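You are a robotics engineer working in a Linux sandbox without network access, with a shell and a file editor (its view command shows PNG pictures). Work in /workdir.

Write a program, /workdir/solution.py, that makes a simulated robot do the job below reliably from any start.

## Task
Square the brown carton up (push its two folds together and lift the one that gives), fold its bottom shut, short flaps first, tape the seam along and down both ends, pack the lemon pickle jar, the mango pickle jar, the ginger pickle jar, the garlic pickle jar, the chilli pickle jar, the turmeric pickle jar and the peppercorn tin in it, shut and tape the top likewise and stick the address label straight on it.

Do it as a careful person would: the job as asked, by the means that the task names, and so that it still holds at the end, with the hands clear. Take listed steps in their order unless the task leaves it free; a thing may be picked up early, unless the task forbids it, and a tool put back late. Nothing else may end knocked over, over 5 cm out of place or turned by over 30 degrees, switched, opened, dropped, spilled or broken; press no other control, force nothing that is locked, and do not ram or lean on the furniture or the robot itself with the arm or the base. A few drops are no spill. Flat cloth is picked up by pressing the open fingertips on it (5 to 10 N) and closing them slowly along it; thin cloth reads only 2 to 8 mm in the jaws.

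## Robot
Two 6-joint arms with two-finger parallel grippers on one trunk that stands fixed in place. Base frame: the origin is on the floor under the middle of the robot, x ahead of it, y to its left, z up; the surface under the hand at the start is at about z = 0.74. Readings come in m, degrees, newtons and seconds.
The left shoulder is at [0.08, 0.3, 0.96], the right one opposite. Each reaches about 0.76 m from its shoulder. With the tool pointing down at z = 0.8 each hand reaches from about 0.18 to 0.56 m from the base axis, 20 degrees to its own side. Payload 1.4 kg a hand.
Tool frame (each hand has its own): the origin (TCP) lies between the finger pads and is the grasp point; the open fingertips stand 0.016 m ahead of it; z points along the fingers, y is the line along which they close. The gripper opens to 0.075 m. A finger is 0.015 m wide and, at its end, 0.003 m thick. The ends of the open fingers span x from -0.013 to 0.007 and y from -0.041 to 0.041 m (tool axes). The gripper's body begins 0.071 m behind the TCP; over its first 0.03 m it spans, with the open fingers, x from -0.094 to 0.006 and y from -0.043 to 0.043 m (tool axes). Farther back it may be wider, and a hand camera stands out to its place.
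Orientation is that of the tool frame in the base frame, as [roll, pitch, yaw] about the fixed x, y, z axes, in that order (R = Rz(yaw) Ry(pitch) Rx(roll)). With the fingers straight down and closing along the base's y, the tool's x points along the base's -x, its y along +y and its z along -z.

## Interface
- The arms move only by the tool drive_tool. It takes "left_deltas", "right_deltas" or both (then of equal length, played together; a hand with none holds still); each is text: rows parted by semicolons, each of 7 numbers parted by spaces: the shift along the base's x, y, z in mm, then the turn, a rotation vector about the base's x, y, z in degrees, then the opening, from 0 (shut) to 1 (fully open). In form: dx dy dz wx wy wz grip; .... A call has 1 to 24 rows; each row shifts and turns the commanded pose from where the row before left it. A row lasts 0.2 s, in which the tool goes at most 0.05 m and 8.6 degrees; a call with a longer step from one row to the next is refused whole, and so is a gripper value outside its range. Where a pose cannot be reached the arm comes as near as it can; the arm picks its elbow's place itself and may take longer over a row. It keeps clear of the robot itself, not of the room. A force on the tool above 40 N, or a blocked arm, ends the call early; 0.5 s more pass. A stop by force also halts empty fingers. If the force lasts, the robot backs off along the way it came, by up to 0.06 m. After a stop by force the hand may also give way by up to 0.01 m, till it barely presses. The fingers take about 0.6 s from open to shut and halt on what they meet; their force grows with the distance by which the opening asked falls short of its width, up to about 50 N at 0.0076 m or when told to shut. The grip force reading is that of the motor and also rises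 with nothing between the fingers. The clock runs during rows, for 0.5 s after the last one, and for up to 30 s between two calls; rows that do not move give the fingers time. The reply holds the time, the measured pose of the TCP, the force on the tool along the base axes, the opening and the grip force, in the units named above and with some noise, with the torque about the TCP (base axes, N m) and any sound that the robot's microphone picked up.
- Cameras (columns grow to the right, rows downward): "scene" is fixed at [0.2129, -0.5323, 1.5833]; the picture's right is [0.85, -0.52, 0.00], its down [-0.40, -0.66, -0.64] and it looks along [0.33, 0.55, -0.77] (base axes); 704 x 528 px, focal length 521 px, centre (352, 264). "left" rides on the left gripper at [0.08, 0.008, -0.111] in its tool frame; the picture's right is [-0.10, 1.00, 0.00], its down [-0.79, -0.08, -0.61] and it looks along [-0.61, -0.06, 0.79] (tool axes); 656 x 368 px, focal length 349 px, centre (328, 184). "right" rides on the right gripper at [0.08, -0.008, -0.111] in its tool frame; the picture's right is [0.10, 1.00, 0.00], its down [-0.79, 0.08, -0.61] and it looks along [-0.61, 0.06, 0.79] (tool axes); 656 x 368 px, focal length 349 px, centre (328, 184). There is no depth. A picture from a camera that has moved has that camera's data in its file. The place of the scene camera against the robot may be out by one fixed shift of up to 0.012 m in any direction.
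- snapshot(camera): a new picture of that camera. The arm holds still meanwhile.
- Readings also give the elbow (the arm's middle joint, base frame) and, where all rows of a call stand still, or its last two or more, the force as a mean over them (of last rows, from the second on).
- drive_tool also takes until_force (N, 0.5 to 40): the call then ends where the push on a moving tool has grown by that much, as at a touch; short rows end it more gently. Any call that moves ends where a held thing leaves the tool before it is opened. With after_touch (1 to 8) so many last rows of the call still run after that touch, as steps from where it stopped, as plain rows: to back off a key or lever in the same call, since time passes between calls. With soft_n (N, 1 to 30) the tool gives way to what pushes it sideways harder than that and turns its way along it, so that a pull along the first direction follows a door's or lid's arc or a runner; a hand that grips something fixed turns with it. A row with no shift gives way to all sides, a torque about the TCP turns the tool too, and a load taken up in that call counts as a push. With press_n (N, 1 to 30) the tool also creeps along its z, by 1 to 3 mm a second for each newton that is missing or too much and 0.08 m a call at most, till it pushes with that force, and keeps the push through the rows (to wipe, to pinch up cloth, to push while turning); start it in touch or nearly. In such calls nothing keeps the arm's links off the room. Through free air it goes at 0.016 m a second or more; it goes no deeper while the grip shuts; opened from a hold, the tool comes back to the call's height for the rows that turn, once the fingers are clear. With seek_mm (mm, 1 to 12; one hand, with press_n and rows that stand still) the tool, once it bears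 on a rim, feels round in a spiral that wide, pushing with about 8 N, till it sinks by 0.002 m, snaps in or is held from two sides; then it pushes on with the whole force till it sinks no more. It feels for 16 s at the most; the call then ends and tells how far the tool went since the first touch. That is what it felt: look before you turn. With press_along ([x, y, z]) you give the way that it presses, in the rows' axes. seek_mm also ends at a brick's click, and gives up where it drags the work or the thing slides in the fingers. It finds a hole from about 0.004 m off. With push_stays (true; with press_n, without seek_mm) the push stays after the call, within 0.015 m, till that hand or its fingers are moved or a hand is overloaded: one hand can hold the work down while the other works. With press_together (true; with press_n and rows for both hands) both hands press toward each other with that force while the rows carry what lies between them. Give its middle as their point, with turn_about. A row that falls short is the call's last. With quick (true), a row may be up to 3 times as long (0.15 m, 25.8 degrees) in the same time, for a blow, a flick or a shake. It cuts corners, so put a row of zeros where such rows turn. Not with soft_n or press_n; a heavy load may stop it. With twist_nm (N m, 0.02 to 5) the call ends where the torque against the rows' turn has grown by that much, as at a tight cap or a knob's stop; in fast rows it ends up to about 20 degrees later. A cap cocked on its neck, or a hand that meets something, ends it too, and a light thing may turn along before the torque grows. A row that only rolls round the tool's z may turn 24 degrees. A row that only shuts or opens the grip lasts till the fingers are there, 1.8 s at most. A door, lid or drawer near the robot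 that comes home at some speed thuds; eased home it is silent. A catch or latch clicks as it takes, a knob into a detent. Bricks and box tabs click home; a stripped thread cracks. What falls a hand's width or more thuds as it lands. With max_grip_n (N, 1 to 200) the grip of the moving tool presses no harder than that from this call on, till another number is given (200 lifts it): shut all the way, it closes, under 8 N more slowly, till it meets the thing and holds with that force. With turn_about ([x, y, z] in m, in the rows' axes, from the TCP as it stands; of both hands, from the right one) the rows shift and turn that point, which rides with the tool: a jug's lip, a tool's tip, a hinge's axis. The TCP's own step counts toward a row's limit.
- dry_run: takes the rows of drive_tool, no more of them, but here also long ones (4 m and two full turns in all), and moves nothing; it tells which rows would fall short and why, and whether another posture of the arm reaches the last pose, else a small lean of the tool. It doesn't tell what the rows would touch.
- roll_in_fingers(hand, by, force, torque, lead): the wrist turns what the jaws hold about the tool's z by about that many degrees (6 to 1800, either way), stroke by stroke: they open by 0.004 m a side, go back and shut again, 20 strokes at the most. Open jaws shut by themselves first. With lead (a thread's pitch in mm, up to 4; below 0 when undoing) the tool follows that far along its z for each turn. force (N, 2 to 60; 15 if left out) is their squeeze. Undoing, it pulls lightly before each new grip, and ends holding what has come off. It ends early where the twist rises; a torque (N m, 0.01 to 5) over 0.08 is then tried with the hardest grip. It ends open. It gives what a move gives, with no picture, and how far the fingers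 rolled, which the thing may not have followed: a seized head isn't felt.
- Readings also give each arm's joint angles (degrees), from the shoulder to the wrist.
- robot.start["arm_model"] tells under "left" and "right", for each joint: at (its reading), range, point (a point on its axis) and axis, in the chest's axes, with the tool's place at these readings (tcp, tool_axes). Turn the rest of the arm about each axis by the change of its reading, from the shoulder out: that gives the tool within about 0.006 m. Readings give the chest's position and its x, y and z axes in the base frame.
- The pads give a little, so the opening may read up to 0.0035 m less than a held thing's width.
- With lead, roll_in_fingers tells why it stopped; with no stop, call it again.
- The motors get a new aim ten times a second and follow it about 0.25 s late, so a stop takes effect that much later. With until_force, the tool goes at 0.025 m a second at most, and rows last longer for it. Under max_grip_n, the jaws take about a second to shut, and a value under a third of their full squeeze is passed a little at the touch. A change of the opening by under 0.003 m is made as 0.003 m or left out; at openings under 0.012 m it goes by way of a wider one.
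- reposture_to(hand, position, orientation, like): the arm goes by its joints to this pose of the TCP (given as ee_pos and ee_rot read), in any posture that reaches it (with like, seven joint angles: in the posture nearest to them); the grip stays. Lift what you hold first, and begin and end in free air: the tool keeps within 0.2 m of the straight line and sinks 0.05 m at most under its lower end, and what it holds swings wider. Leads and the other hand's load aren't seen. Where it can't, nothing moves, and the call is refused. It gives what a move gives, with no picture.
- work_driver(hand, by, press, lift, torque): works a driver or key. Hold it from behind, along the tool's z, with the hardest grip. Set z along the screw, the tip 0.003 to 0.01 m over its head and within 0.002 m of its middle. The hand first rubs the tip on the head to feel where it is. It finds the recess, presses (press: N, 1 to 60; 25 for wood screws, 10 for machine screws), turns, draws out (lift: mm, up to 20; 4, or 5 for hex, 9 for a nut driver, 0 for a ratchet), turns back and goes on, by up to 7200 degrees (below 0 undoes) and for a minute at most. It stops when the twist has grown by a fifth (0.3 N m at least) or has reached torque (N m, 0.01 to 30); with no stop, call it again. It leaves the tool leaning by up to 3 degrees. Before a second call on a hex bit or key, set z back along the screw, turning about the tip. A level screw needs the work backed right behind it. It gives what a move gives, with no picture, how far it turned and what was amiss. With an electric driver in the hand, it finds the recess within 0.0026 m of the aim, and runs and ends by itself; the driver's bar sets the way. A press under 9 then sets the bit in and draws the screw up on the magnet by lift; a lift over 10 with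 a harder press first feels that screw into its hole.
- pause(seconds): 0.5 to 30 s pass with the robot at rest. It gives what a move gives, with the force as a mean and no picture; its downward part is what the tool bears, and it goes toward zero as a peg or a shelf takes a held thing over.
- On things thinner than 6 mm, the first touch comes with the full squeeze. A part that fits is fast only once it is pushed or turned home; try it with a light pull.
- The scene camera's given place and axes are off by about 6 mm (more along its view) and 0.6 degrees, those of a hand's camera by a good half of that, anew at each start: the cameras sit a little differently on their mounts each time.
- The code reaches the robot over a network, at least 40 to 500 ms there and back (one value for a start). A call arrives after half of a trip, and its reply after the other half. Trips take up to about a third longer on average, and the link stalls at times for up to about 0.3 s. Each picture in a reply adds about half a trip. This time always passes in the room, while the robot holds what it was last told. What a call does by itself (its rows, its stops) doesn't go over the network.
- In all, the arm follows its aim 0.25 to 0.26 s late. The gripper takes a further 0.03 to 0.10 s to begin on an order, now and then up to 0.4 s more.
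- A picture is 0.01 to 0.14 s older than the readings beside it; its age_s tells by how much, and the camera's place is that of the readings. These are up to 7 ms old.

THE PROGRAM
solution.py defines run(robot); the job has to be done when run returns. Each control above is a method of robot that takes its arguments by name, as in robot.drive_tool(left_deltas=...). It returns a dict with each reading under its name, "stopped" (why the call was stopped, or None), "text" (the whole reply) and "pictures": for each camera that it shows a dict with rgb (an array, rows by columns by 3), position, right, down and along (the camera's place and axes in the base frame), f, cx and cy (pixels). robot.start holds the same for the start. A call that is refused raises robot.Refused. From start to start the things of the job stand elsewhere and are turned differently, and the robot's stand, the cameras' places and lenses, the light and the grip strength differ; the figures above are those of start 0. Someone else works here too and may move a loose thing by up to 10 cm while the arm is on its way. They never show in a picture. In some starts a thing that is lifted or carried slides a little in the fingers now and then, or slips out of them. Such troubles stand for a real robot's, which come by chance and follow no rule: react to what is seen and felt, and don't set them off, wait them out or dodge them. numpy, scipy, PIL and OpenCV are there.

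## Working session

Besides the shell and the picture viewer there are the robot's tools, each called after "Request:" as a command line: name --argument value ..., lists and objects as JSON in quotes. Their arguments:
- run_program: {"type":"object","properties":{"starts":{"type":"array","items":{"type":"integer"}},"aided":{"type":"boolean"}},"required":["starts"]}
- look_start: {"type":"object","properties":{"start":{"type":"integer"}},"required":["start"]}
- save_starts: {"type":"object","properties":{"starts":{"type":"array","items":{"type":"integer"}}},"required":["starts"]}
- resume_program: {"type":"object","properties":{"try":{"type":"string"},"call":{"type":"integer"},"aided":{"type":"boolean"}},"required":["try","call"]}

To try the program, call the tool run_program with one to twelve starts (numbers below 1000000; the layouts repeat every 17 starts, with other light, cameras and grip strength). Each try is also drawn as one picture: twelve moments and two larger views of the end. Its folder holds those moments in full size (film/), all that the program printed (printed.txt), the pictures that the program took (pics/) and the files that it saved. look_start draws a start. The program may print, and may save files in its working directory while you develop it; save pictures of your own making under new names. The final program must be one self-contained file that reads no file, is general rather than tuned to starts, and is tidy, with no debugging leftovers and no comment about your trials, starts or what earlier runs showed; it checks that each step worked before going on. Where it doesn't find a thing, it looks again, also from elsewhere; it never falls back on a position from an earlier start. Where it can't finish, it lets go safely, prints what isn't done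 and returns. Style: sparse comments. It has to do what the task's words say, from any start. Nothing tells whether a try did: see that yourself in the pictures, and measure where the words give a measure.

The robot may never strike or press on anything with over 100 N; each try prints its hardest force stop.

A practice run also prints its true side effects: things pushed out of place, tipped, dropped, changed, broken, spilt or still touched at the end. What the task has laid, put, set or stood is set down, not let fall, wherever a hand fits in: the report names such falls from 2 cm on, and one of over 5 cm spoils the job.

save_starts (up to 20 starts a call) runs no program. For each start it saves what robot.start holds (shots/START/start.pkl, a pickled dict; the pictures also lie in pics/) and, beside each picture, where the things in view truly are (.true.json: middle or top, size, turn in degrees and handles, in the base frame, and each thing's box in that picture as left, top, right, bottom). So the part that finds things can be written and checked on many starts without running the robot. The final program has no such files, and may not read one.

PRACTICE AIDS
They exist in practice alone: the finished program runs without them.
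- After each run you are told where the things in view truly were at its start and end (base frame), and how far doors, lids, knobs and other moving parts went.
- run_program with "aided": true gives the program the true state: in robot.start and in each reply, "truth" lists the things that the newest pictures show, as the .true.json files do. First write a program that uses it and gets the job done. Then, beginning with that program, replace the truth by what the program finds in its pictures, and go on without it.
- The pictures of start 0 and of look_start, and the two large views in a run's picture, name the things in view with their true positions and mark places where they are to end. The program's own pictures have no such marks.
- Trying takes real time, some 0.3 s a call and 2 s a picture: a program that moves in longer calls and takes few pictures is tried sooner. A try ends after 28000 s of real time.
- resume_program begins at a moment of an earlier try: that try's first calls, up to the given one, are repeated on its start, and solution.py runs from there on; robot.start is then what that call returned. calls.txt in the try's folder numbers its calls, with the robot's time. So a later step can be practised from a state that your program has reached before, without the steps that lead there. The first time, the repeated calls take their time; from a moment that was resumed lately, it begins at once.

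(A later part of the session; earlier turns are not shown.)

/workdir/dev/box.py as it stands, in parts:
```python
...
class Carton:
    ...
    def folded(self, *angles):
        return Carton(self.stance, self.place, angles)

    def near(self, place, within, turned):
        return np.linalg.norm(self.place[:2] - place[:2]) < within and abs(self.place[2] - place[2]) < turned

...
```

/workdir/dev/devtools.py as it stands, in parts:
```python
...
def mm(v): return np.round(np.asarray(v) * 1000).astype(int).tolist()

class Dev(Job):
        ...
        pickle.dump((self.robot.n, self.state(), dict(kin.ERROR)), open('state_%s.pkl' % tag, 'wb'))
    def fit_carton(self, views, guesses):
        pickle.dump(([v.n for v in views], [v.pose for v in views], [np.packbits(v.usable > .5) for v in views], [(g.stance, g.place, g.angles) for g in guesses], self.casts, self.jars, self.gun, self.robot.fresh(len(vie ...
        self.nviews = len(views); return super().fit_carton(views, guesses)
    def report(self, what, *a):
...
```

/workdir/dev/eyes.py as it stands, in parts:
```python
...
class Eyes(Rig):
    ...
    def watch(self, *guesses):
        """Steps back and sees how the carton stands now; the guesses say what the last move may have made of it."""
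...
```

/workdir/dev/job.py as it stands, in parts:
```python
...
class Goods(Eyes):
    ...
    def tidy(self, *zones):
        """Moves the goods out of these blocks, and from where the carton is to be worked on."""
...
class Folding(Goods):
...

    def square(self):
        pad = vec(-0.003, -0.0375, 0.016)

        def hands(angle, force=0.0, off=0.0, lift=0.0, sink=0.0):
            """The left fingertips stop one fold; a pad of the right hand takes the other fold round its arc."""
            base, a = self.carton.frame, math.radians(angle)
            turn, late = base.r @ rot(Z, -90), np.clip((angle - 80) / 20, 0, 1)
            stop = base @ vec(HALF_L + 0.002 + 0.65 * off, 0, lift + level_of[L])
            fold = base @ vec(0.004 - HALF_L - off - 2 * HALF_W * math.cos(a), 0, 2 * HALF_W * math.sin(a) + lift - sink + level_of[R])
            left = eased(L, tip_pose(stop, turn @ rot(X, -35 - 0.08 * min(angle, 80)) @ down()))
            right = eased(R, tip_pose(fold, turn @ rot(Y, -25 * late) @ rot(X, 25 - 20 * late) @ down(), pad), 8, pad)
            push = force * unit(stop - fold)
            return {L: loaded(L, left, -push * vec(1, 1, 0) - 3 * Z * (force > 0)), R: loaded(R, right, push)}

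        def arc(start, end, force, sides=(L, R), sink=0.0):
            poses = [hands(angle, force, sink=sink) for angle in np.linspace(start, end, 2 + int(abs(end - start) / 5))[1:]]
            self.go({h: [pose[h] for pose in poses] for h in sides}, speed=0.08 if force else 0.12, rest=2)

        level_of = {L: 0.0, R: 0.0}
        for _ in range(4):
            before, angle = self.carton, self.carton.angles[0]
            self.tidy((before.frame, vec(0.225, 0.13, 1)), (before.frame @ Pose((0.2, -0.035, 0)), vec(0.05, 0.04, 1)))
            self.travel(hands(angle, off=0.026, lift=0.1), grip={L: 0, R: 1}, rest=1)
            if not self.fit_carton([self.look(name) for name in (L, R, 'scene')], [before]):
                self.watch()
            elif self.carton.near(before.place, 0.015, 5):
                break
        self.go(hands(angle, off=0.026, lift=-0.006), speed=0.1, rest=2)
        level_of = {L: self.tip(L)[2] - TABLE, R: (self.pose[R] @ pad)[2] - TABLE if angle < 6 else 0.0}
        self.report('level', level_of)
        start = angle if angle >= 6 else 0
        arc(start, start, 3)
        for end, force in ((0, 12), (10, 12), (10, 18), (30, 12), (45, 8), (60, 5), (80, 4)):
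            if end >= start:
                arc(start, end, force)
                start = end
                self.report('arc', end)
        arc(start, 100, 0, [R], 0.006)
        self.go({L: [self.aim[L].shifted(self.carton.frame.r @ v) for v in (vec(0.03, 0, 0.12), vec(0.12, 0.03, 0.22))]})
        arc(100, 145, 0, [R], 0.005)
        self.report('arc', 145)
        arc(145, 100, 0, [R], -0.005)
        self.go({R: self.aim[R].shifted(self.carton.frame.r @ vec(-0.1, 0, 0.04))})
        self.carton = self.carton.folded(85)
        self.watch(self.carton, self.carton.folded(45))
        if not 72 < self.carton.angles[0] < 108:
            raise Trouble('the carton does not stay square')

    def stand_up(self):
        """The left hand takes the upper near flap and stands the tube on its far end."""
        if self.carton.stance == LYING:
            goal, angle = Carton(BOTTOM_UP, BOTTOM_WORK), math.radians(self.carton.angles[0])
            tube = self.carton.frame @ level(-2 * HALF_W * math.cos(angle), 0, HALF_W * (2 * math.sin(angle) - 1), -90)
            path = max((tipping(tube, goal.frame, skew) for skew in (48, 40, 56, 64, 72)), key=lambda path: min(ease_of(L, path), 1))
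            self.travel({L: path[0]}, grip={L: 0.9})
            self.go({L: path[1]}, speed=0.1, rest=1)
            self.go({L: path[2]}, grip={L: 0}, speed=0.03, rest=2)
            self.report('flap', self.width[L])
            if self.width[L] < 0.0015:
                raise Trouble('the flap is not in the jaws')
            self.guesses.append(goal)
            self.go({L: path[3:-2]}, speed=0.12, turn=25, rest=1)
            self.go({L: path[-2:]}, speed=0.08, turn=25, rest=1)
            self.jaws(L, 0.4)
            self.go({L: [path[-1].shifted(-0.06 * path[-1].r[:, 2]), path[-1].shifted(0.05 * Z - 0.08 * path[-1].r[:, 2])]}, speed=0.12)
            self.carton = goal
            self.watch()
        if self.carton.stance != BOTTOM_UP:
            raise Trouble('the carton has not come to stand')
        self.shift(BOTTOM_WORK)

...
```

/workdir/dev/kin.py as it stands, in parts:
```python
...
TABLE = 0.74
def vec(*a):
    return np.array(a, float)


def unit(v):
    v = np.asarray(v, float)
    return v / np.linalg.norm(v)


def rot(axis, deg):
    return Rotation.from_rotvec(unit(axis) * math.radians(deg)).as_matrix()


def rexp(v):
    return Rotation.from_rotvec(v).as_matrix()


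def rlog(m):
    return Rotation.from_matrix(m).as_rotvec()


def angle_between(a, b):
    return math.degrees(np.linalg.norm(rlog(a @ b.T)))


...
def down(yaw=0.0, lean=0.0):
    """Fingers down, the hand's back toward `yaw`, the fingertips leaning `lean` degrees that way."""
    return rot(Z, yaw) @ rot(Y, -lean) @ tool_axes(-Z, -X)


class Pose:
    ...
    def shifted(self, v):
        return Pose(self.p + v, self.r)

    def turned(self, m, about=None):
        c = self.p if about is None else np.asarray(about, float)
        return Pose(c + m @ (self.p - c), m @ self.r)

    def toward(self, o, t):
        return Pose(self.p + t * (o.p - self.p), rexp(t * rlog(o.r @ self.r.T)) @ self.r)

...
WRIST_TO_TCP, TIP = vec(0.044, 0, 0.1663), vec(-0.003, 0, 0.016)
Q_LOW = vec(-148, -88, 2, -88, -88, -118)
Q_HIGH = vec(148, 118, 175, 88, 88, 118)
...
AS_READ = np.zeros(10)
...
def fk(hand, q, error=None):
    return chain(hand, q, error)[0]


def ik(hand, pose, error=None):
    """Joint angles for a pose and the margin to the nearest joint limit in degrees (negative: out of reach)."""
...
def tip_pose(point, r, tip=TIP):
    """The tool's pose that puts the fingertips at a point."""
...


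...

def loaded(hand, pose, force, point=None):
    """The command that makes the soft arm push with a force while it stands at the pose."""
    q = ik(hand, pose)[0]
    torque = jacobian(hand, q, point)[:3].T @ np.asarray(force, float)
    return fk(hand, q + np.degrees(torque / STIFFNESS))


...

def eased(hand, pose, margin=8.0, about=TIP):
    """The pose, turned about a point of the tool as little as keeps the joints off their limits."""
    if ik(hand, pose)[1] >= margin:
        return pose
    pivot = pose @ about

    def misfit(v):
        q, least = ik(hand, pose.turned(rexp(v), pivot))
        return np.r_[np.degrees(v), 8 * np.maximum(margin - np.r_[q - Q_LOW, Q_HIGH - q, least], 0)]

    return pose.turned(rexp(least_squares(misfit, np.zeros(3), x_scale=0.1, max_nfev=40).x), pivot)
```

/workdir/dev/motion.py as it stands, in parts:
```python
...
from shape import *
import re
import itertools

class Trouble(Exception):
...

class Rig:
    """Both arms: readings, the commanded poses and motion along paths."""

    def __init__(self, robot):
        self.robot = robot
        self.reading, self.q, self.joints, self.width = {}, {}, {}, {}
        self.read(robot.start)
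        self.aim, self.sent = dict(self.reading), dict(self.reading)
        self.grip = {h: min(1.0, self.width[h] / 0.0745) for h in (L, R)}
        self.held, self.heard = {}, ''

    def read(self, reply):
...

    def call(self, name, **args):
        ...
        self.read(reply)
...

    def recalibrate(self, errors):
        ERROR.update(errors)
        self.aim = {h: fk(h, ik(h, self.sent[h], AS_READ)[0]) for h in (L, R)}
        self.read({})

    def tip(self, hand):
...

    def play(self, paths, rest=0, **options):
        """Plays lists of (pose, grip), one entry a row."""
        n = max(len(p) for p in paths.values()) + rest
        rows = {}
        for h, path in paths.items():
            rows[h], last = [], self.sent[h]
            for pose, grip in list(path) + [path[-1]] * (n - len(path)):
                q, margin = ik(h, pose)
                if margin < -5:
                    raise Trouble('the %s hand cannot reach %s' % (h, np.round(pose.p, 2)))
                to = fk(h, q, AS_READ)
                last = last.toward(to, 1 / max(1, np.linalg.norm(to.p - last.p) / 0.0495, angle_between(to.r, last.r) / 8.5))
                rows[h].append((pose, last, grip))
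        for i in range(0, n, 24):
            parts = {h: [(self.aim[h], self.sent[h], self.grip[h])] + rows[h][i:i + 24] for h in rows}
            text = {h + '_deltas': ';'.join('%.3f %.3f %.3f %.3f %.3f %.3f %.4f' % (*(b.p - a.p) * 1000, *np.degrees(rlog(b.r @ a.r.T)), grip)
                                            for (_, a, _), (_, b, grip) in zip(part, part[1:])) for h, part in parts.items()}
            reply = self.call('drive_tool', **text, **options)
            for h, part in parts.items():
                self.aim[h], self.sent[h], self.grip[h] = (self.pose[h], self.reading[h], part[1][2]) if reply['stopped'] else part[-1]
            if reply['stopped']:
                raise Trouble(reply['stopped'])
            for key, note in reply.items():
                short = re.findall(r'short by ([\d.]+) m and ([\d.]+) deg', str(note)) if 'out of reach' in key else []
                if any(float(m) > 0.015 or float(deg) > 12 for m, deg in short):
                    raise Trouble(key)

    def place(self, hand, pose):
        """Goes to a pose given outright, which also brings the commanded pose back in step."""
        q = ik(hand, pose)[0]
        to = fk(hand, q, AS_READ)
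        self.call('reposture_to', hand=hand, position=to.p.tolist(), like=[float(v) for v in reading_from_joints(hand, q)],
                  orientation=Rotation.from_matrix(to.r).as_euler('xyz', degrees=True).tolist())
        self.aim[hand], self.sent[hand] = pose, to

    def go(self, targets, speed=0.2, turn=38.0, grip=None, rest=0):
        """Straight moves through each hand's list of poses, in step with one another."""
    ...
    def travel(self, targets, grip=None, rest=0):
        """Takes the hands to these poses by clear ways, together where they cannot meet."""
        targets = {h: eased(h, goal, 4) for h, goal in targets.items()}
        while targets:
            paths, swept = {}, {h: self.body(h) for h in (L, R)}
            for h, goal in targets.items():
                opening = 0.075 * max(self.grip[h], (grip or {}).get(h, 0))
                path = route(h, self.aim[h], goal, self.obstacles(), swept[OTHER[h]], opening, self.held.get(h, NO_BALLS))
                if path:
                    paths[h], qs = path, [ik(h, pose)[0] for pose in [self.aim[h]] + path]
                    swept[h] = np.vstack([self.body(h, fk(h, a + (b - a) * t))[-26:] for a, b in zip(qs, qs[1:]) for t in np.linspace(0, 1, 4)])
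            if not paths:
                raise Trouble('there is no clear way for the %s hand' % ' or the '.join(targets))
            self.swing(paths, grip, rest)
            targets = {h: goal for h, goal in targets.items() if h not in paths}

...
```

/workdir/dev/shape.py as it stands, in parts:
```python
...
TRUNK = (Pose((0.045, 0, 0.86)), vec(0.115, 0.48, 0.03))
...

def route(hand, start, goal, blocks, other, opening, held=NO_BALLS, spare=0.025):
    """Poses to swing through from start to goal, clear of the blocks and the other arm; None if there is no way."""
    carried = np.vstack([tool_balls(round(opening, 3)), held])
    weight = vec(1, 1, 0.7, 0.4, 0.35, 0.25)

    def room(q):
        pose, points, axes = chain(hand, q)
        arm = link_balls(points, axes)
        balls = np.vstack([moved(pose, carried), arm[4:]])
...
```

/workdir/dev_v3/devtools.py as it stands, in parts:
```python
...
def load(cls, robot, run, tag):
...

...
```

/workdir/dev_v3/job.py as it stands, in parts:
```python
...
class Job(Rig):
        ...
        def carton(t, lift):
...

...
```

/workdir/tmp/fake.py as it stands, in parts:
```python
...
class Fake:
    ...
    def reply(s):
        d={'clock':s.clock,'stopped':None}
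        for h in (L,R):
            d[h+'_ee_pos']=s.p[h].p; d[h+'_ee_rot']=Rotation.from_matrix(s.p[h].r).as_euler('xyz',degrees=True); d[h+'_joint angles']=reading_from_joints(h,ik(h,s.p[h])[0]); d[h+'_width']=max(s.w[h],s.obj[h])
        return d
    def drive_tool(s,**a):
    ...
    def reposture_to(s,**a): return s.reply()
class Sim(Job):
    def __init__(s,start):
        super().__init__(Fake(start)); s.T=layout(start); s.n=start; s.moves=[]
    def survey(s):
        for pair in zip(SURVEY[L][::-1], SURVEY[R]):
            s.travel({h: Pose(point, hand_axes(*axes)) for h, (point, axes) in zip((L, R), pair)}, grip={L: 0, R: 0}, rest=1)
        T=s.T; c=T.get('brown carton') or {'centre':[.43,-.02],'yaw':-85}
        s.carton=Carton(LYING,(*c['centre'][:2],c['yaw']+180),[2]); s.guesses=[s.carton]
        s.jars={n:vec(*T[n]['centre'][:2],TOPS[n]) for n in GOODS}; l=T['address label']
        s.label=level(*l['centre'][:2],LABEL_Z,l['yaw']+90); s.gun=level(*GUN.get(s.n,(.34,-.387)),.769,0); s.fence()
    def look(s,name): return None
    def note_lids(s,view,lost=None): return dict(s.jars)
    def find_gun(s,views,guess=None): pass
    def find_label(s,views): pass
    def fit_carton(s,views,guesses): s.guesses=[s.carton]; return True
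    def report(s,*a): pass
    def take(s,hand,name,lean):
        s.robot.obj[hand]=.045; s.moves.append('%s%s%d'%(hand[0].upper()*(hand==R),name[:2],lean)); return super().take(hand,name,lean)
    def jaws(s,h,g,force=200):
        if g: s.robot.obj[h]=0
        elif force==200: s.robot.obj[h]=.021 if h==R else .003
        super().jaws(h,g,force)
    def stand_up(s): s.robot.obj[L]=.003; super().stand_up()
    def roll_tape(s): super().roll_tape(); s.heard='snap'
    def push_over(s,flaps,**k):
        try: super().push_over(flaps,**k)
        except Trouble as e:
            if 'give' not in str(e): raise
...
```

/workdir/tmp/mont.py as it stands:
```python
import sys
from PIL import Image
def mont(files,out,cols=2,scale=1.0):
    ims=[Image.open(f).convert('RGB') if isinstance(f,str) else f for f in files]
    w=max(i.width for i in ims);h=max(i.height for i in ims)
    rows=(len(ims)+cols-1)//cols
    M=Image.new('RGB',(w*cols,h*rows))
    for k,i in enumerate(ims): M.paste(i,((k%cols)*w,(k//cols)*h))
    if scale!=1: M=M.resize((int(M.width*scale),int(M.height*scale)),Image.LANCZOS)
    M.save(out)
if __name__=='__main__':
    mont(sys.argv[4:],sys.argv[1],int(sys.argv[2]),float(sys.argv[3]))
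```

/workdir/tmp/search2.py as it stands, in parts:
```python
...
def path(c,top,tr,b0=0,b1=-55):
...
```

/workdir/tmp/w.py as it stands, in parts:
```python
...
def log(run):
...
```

```bash
cd /workdir/dev; python - <<'E'
def sub(f,a,b,n=1):
    s=open(f).read(); assert s.count(a)>=1,(f,a); open(f,'w').write(s.replace(a,b) if n==0 else s.replace(a,b,n))
s=open('motion.py').read()
a=s.index('    def play(self'); b=s.index('    def place(self')
s=s[:a]+'''    def rows(self, hand, path):
        """For each (pose, grip) of a path the command, which leads each joint by its friction."""
        rows = [Row(self.aim[hand], self.sent[hand], self.lead[hand], self.grip[hand])]
        before = ik(hand, self.aim[hand])[0]
        for pose, grip in path:
            q, margin = ik(hand, pose)
            if margin < -5:
                raise Trouble('the %s hand cannot reach %s' % (hand, np.round(pose.p, 2)))
            q = np.clip(q, Q_LOW, Q_HIGH)
            lead = np.clip(rows[-1].lead + 1.5 * (q - before), -friction(q), friction(q))
            last, to, before = rows[-1].sent, fk(hand, q + lead, AS_READ), q
            rows.append(Row(pose, last.toward(to, 1 / max(1, np.linalg.norm(to.p - last.p) / 0.0495, angle_between(to.r, last.r) / 8.5)), lead, grip))
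        return rows

    def play(self, paths, rest=0, **options):
        """Plays lists of (pose, grip), one entry a row."""
        n, done = max(len(path) for path in paths.values()) + rest, 0
        rows = {h: self.rows(h, list(path) + [path[-1]] * (n - len(path))) for h, path in paths.items()}
        while done < n:
            parts = {h: rows[h][done:done + 25] for h in rows}
            reply = self.call('drive_tool', **options, **{h + '_deltas': deltas(part) for h, part in parts.items()})
            short = re.findall(r'row (\\d+):[^)]*short by ([\\d.]+) m and ([\\d.]+) deg', reply['text'])
            count = int(short[0][0]) if short and len(rows) > 1 else min(24, n - done)
            for h, part in parts.items():
                end = Row(self.pose[h], self.reading[h], np.zeros(6), part[1].grip) if reply['stopped'] else part[count]
                self.aim[h], self.sent[h], self.lead[h], self.grip[h] = end
            self.astray |= set(rows) if short else set()
            if reply['stopped'] or any(float(m) > 0.015 or float(deg) > 12 for _, m, deg in short):
                raise Trouble(reply['stopped'] or 'a hand falls short of its aim')
            done += count

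'''+s[b:]
s=s.replace('''class Rig:''','''Row = collections.namedtuple('Row', 'aim sent lead grip')


def deltas(rows):
    steps = [(*(b.sent.p - a.sent.p) * 1000, *np.degrees(rlog(b.sent.r @ a.sent.r.T)), b.grip) for a, b in zip(rows, rows[1:])]
    return ';'.join(' '.join('%.4f' % value for value in step) for step in steps)


class Rig:''').replace('import re\n','import collections\nimport re\n')
s=s.replace("self.held, self.heard = {}, ''","self.lead = {h: np.zeros(6) for h in (L, R)}\n        self.held, self.astray, self.heard = {}, set(), ''")
s=s.replace("ik(h, self.sent[h], AS_READ)[0]) for h","ik(h, self.sent[h], AS_READ)[0] - self.lead[h]) for h")
s=s.replace("self.aim[hand], self.sent[hand] = pose, to","self.aim[hand], self.sent[hand], self.lead[hand] = pose, to, np.zeros(6)\n        self.astray.discard(hand)")
s=s.replace('''        while targets:
            paths, swept''','''        for h in self.astray & set(targets):
            self.place(h, eased(h, self.aim[h], 4))
        while targets:
            paths, swept''')
open('motion.py','w').write(s)
sub('kin.py','''def loaded(''','''def friction(q):
    """How many degrees each joint stays behind its command; the shoulder's grow with its load."""
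    return vec(0.22, 0.5 + 0.65 * math.sin(math.radians(q[1])), 0.55, 0.3, 0.4, 0.35)


def loaded(''')
sub('../tmp/fake.py',"'stopped':None}","'stopped':None,'text':''}")
sub('../tmp/fake.py',"class Sim(Job):","import job; job.lid_near=lambda v,n,t:t\nclass Sim(Job):")
E
grep -h "short by" /workdir/runs/0[0-7]*/printed.txt | cut -c1-400 | sort | uniq | head -8
```

```text
  [12 drive_tool]  {'left hand out of reach, approached as far as the arm can': "row 1 (row 1: the arm would meet the robot's body; short by 0.026 m and 0.0 degrees)"}
  [237 drive_tool]  {'right hand out of reach, approached as far as the arm can': 'row 1 (row 1: the arm would meet the other arm; short by 0.008 m and 1.0 degrees)'}
  [238 drive_tool]  {'right hand out of reach, approached as far as the arm can': 'row 1 (row 1: the arm would meet the other arm; short by 0.009 m and 0.0 degrees)', 'the left forearm leant on something, up to 10 N': ''}
  [238 drive_tool]  {'right hand out of reach, approached as far as the arm can': 'row 1 (row 1: the arm would meet the other arm; short by 0.009 m and 0.0 degrees)'}
  [239 drive_tool]  {'right hand out of reach, approached as far as the arm can': 'row 1 (row 1: the arm would meet the other arm; short by 0.008 m and 0.0 degrees)', 'the left forearm leant on something, up to 10 N': ''}
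  [239 drive_tool]  {'right hand out of reach, approached as far as the arm can': 'row 1 (row 1: the arm would meet the other arm; short by 0.009 m and 0.0 degrees)'}
  [240 drive_tool]  {'right hand out of reach, approached as far as the arm can': 'row 1 (row 1: the arm would meet the other arm; short by 0.009 m and 0.0 degrees)', 'the left forearm leant on something, up to 10 N': ''}
  [240 drive_tool]  {'right hand out of reach, approached as far as the arm can': 'row 1 (row 1: the arm would meet the other arm; short by 0.009 m and 0.0 degrees)'}
```

```bash
cd /workdir/tmp; sed -i "s/row (\\\\d+):\[^)\]\*short by/row (\\\\d+):.*?short by/" ../dev/motion.py; grep -n "short by" ../dev/motion.py; python - <<'E'
from w import *
k=0
for run in sorted(os.listdir('/workdir/runs')):
    try: lg=log(run)
    except Exception as e: continue
    t=None
    for e in lg:
        if len(e)!=4: break
        n,name,a,r=e
        if name=='drive_tool' and t is not None:
            notes=[v for kk,v in r.items() if 'out of reach' in kk]; rows=[len(v.split(';')) for kk,v in a.items() if 'deltas' in kk]
            if notes and rows[0]>3 and k<14: k+=1; print(run,n,rows,'dt %.1f'%(r['clock']-t),notes[0][:130])
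        if 'clock' in r: t=r['clock']
E
```

```text
75:            short = re.findall(r'row (\d+):.*?short by ([\d.]+) m and ([\d.]+) deg', reply['text'])
060_start6 348 [4, 4] dt 1.9 row 4 (row 4: the arm would meet the robot's body; short by 0.003 m and 1.0 degrees)
060_start6 355 [5, 5] dt 1.9 row 5 (row 5: the arm would meet the robot's body; short by 0.012 m and 2.0 degrees)
061_start6 279 [24, 24] dt 2.4 row 8 (row 8: the arm would meet the other arm; short by 0.006 m and 4.0 degrees)
061_start6 280 [22, 22] dt 2.0 row 6 (row 6: the arm would meet the other arm; short by 0.007 m and 4.0 degrees)
061_start6 283 [15, 15] dt 1.6 row 4 (row 4: the arm would meet the other arm; short by 0.006 m and 3.0 degrees)
061_start6 285 [11, 11] dt 1.7 row 2 (row 2: the arm would meet the other arm; short by 0.011 m and 4.0 degrees)
061_start6 286 [4, 4] dt 1.4 row 3 (row 3: the arm would meet the other arm; short by 0.0 m and 5.0 degrees)
061_start6 290 [4, 4] dt 1.8 row 2 (row 2: the arm would meet the other arm; short by 0.009 m and 3.0 degrees)
061_start6 294 [4, 4] dt 1.6 row 2 (row 2: joint 3 at its end (1 is at the shoulder); short by 0.02 m and 7.0 degrees)
061_start6 295 [24, 24] dt 1.0 row 1 (row 1: the arm is stretched; short by 0.007 m and 6.0 degrees)
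061_start6 304 [23, 23] dt 3.6 row 11 (row 11: the arm would meet the other arm; short by 0.007 m and 2.0 degrees)
061_start6 305 [17, 17] dt 1.0 row 1 (row 1: the arm would meet the other arm; short by 0.005 m and 7.0 degrees)
061_start6 309 [20, 20] dt 4.1 row 14 (row 14: joint 6 at its end (1 is at the shoulder); short by 0.007 m and 9.0 degrees)
061_start6 313 [20, 20] dt 4.5 row 16 (row 16: the arm would meet the other arm; short by 0.006 m and 1.0 degrees)
```

```bash
cd /workdir/tmp; python - <<'E'
from w import *
k=0
for run in sorted(os.listdir('/workdir/runs')):
    try: lg=log(run)
    except Exception as e: continue
    t=None
    for e in lg:
        if len(e)!=4: break
        n,name,a,r=e
        if name=='drive_tool' and t is not None:
            notes=[v for kk,v in r.items() if 'out of reach' in kk]; rows=[len(v.split(';')) for kk,v in a.items() if 'deltas' in kk]
            if notes and len(rows)==1 and k<14: k+=1; print(run,n,rows,'dt %.1f'%(r['clock']-t),notes[0][:160])
        if 'clock' in r: t=r['clock']
E
```

```text
004_start6 8 [3] dt 1.6 row 2 (row 2: joint 4 at its end (1 is at the shoulder); short by 0.012 m and 6.0 degrees)
011_start6 12 [1] dt 1.3 row 1 (row 1: the arm would meet the robot's body; short by 0.026 m and 0.0 degrees)
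025_start6 67 [1] dt 2.6 row 1 (row 1: the arm can't take that pose from this posture; short by 0.0 m and 4.0 degrees)
029_start6 77 [1] dt 2.4 row 1 (row 1: the arm can't take that pose from this posture; short by 0.0 m and 4.0 degrees)
046_start6 238 [1] dt 1.0 row 1 (row 1: the arm would meet the other arm; short by 0.009 m and 0.0 degrees)
046_start6 239 [1] dt 1.0 row 1 (row 1: the arm would meet the other arm; short by 0.009 m and 0.0 degrees)
046_start6 240 [1] dt 1.0 row 1 (row 1: the arm would meet the other arm; short by 0.009 m and 0.0 degrees)
046_start6 241 [1] dt 0.9 row 1 (row 1: the arm would meet the other arm; short by 0.008 m and 0.0 degrees)
046_start6 242 [1] dt 1.0 row 1 (row 1: the arm would meet the other arm; short by 0.009 m and 0.0 degrees)
046_start6 243 [1] dt 1.0 row 1 (row 1: the arm would meet the other arm; short by 0.008 m and 0.0 degrees)
046_start6 244 [1] dt 1.0 row 1 (row 1: the arm would meet the other arm; short by 0.009 m and 0.0 degrees)
046_start6 245 [1] dt 0.9 row 1 (row 1: the arm would meet the other arm; short by 0.009 m and 0.0 degrees)
047_start6 238 [1] dt 1.0 row 1 (row 1: the arm would meet the other arm; short by 0.009 m and 0.0 degrees)
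047_start6 239 [1] dt 1.0 row 1 (row 1: the arm would meet the other arm; short by 0.008 m and 0.0 degrees)
```

```bash
cd /workdir/dev; python - <<'E'
def sub(f,a,b,n=1):
    s=open(f).read(); assert s.count(a)>=1,(f,a); open(f,'w').write(s.replace(a,b) if n==0 else s.replace(a,b,n))
s=open('kin.py').read(); open('kin.py','w').write(s[:s.index('\n\ndef eased')])
sub('shape.py','''def route(''','''def eased(hand, pose, margin=8.0, about=TIP):
    """The pose, turned about a point of the tool as little as keeps the joints off their limits and the camera off the trunk."""
    def lack(turned):
        q, least = ik(hand, turned)
        lens = np.maximum(np.abs(turned @ vec(0.08, 0, -0.111) - TRUNK[0].p) - TRUNK[1], 0)
        return np.maximum(margin - np.r_[q - Q_LOW, Q_HIGH - q, least, 600 * (np.linalg.norm(lens) - 0.026)], 0)

    def misfit(v):
        return np.r_[np.degrees(v), 8 * lack(pose.turned(rexp(v), pose @ about))]

    if not lack(pose).any():
        return pose
    return pose.turned(rexp(least_squares(misfit, np.zeros(3), x_scale=0.1, max_nfev=40).x), pose @ about)


def route(''')
sub('motion.py',"if short and len(rows) > 1 else","if short else")
s=open('job.py').read()
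a=s.index('    def square(self)'); b=s.index('    def stand_up(self)')
s=s[:a]+'''    def square(self):
        pad = vec(-0.003, -0.0375, 0.016)

        def hands(angle, force=0.0, off=0.0, lift=0.0, weight=0.0):
            """The left fingertips stop one fold; a pad of the right hand takes the other fold round its arc."""
            base, a = self.carton.frame, math.radians(angle)
            turn, late = base.r @ rot(Z, -90), np.clip((angle - 80) / 20, 0, 1)
            stop = base @ vec(HALF_L + 0.014, 0, lift + level_of[L])
            fold = base @ vec(0.014 - HALF_L - off - 2 * HALF_W * math.cos(a), 0, 2 * HALF_W * math.sin(a) + lift + level_of[R])
            left = eased(L, tip_pose(stop, turn @ rot(X, -35 - 0.08 * min(angle, 80)) @ down()))
            right = eased(R, tip_pose(fold, turn @ rot(Y, -25 * late) @ rot(X, 25 - 22 * late) @ down(), pad), 8, pad)
            push = force * unit(stop - fold)
            return {L: loaded(L, left, -0.8 * push * vec(1, 1, 0) - 3 * Z * (force > 0)), R: loaded(R, right, push - weight * Z)}

        def arc(start, end, force, sides=(L, R), rest=1, **more):
            poses = [hands(angle, force, **more) for angle in np.linspace(start, end, 2 + int(abs(end - start) / 5))[1:]]
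            self.go({h: [pose[h] for pose in poses] for h in sides}, speed=0.08, rest=rest)
            self.report('arc', end, np.linalg.norm(self.tip(L) - self.pose[R] @ pad), self.tip(L)[2], (self.pose[R] @ pad)[2])

        level_of = {L: 0.0, R: 0.0}
        for _ in range(4):
            before, angle = self.carton, self.carton.angles[0]
            self.tidy((before.frame, vec(0.225, 0.13, 1)), (before.frame @ Pose((0.2, -0.035, 0)), vec(0.05, 0.04, 1)))
            self.travel(hands(angle, off=0.032, lift=0.1), grip={L: 0, R: 1}, rest=1)
            if not self.fit_carton([self.look(name) for name in (L, R, 'scene')], [before]):
                self.watch()
            elif self.carton.near(before.place, 0.015, 5):
                break
        self.go(hands(angle, off=0.032, lift=0.012))
        self.go(hands(angle, off=0.032, lift=-0.008), speed=0.05, rest=1)
        level_of = {L: self.tip(L)[2] - TABLE, R: (self.pose[R] @ pad)[2] - TABLE + 0.001 if angle < 6 else 0.0}
        self.report('level', level_of)
        start = angle if angle >= 6 else 0
        arc(start, start, 3)
        for end, force in ((0, 14), (8, 22), (25, 20), (45, 12), (60, 8), (80, 5)):
            if end >= start:
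                arc(start, end, force)
                start = end
        arc(start, 102, 3, [R], weight=12)
        self.go({L: [self.aim[L].shifted(self.carton.frame.r @ v) for v in (vec(0.03, 0, 0.12), vec(0.12, 0.03, 0.22))]})
        arc(102, 140, 0, [R], 15, weight=14)
        arc(140, 100, 0, [R], lift=0.008)
        self.go({R: self.aim[R].shifted(self.carton.frame.r @ vec(-0.1, 0, 0.04))})
        self.carton = self.carton.folded(85)
        self.watch(self.carton, self.carton.folded(45))
        if not 72 < self.carton.angles[0] < 108:
            raise Trouble('the carton does not stay square')

'''+s[b:]
open('job.py','w').write(s)
sub('devtools.py','''    def fit_carton(''','''    def play(self, paths, *a, **k):
        try: return super().play(paths, *a, **k)
        finally:
            with open('moves.txt', 'a') as f: print('#%d' % self.robot.n, *['%s tip%s miss%s w%.0f' % (h[0], mm(self.tip(h)), mm(self.aim[h] @ TIP - self.tip(h)), self.width[h] * 1e3) for h in paths], file=f)
    def fit_carton(''')
E
cd ..; cat > solution.py <<'E'
import sys; sys.path.insert(0,'/workdir/dev')
from devtools import *
def run(robot):
    r=robot.drive_tool(left_deltas=';'.join(['0 0 45 0 0 0 1']*7+['0 0 -45 0 0 0 1']*7)); print(robot.start['left_ee_pos'],r['text'][:700])
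    r=robot.drive_tool(left_deltas='0 0 -45 0 0 0 1;0 0 -45 0 0 0 1'); print(r['text'][:100])
E
OMP_NUM_THREADS=1 timeout 300 python tmp/fake.py 0 3
```

```text
0 cpu 5 robot 807 ch36 le0 le35 ma36 ma0 gi0 ga0 ch0 tu0 pe0 | 
3 cpu 6 robot 881 le54 gi0 ma0 le46 le35 ma0 gi0 ga0 ch26 ch0 tu0 pe36 pe0 | 
```

Request:
run_program --starts '[6]' --aided true

```text
start 6: the program ran to its end; ended at 2 s after 2 calls; force stops 0; side effects: none; picture: runs/082_start6/film.png
truly, at the start (base frame, m): brown carton middle [0.435, 0.03, 0.742], turned -90.0 degrees; lemon pickle jar middle [0.26, 0.24, 0.775], turned -124.0 degrees; brown carton inside top [0.393, 0.03, 0.823], turned -90.0 degrees; mango pickle jar middle [0.376, 0.186, 0.775], turned -51.0 degrees; ginger pickle jar middle [0.609, 0.344, 0.775], turned -44.0 degrees; garlic pickle jar middle [0.402, 0.403, 0.775], turned 85.0 degrees; chilli pickle jar middle [0.565, 0.22, 0.775], turned 149.0 degrees; turmeric pickle jar middle [0.604, 0.131, 0.775], turned -24.0 degrees; peppercorn tin middle [0.643, 0.263, 0.766], turned 78.0 degrees; address label middle [0.65, -0.31, 0.815], turned -90.0 degrees; brown carton back bottom flap middle [0.346, -0.13, 0.751], turned to 0.0 degrees (shut 90.0, open 0.0); brown carton front bottom flap middle [0.346, 0.03, 0.742], turned to 0.0 degrees (shut 90.0, open 0.0); brown carton left bottom flap middle [0.35, 0.06, 0.748], turned to 0.0 degrees (shut 90.0, open 0.0); brown carton right bottom flap middle [0.35, -0.16, 0.745], turned to -0.0 degrees (shut 90.0, open 0.0); brown carton back wall middle [0.435, -0.13, 0.751], turned to 178.0 degrees (shut 90.0, open 0.0); brown carton left wall middle [0.435, 0.06, 0.748], turned to 2.0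 degrees (shut 90.0, open 0.0)
truly, at the end (base frame, m): brown carton middle [0.435, 0.03, 0.742], turned -90.0 degrees; lemon pickle jar middle [0.26, 0.24, 0.775], turned -124.0 degrees; brown carton inside top [0.393, 0.03, 0.823], turned -90.0 degrees; mango pickle jar middle [0.376, 0.186, 0.775], turned -51.0 degrees; ginger pickle jar middle [0.609, 0.344, 0.775], turned -44.0 degrees; garlic pickle jar middle [0.402, 0.403, 0.775], turned 85.0 degrees; chilli pickle jar middle [0.565, 0.22, 0.775], turned 149.0 degrees; turmeric pickle jar middle [0.604, 0.131, 0.775], turned -24.0 degrees; peppercorn tin middle [0.643, 0.263, 0.766], turned 78.0 degrees; address label middle [0.65, -0.31, 0.815], turned -90.0 degrees; brown carton back bottom flap middle [0.346, -0.13, 0.751], turned to 0.0 degrees (shut 90.0, open 0.0); brown carton front bottom flap middle [0.346, 0.03, 0.742], turned to 0.0 degrees (shut 90.0, open 0.0); brown carton left bottom flap middle [0.35, 0.06, 0.748], turned to 0.0 degrees (shut 90.0, open 0.0); brown carton right bottom flap middle [0.35, -0.16, 0.745], turned to -0.0 degrees (shut 90.0, open 0.0); brown carton back wall middle [0.435, -0.13, 0.751], turned to 178.0 degrees (shut 90.0, open 0.0); brown carton left wall middle [0.435, 0.06, 0.748], turned to 2.0 degrees (shut 90.0, open 0.0)
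truly, parts that move: brown carton back bottom flap turns from 90 (shut) to 0 (open) degrees: 0 at the start, 0 to 0 on the way, 0 at the end; brown carton front bottom flap turns from 90 (shut) to 0 (open) degrees: 0 at the start, 0 to 0 on the way, 0 at the end; brown carton left bottom flap turns from 90 (shut) to 0 (open) degrees: 0 at the start, 0 to 0 on the way, 0 at the end; brown carton right bottom flap turns from 90 (shut) to 0 (open) degrees: -0 at the start, -0 to -0 on the way, -0 at the end; brown carton back wall turns from 90 (shut) to 0 (open) degrees: 178 at the start, 178 to 178 on the way, 178 at the end; brown carton left wall turns from 90 (shut) to 0 (open) degrees: 2 at the start, 2 to 2 on the way, 2 at the end
[0.2876, 0.2729, 0.9778] clock: 1.1
left_ee_pos: [0.2855, 0.2731, 1.0336]
left_ee_rot: [179.3, 0.5, 180.0]
left_wrist_force: [-2.4, 0.7, -2.8]
left_moment: [0.02, -0.02, -0.02]
left_width: 0.075
left_gripper_force: 0.2
left_joint angles: [6.2, 0.4, 0.0, 91.9, 87.3, 90.8, 6.2]
left_elbow: [0.082, 0.2981, 1.224]
left hand out of reach, approached as far as the arm can: row 2 (row 2: joint 4 at its end (1 is at the shoulder); short by 0.033 m and 0.0 degrees)
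right_ee_pos: [0.271, -0.0391, 0.9788]
right_ee_rot: [180.0, 0.4, -179.7]
right_wrist_force: [0.8, 0.1, 0.7]
right_moment: [-0.01, 0.04, 0.01]
right_width: 0.075
right_gripper_force: 0.1
right_joint angles: [45.8, 20.4, 0.0, 80.7, 78.7, 90.2, 45.5]
right_elbow: [0
clock: 2.3
left_ee_pos: [0.2868, 0.273, 0.9462]
left_ee_rot: [179.3, 0.5, 180.0]
left_wrist_force: [
```

```bash
cd /workdir/dev; python - <<'E'
s=open('motion.py').read()
a=s.index('    def play(self'); b=s.index('    def place(self')
s=s[:a]+'''    def play(self, paths, rest=0, **options):
        """Plays lists of (pose, grip), one entry a row."""
        n, done = max(len(path) for path in paths.values()) + rest, 0
        while done < n:
            rows = {h: self.rows(h, [path[min(i, len(path) - 1)] for i in range(done, min(done + 24, n))]) for h, path in paths.items()}
            reply = self.call('drive_tool', **options, **{h + '_deltas': deltas(rows[h]) for h in rows})
            short = re.findall(r'(left|right) hand out of reach.*?row (\\d+):.*?short by ([\\d.]+) m and ([\\d.]+) deg', reply['text'])
            count = int(short[0][1]) if short else min(24, n - done)
            for h in rows:
                end = Row(self.pose[h], self.reading[h], np.zeros(6), rows[h][1].grip) if reply['stopped'] else rows[h][count]
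                self.aim[h], self.sent[h], self.lead[h], self.grip[h] = end
            for h, _, metres, degrees in short:
                self.aim[h], self.sent[h] = self.pose[h], self.reading[h]
                self.astray.add(h)
            if reply['stopped'] or any(float(metres) > 0.02 or float(degrees) > 12 for _, _, metres, degrees in short):
                raise Trouble(reply['stopped'] or 'a hand falls short of its aim')
            done += count

'''+s[b:]
open('motion.py','w').write(s)
E
cd ..; cat > solution.py <<'E'
import sys; sys.path.insert(0,'/workdir/dev')
from devtools import *
def run(robot):
    play(robot,3)
E
OMP_NUM_THREADS=1 timeout 300 python tmp/fake.py 0
```

```text
0 cpu 5 robot 807 ch36 le0 le35 ma36 ma0 gi0 ga0 ch0 tu0 pe0 | 
```

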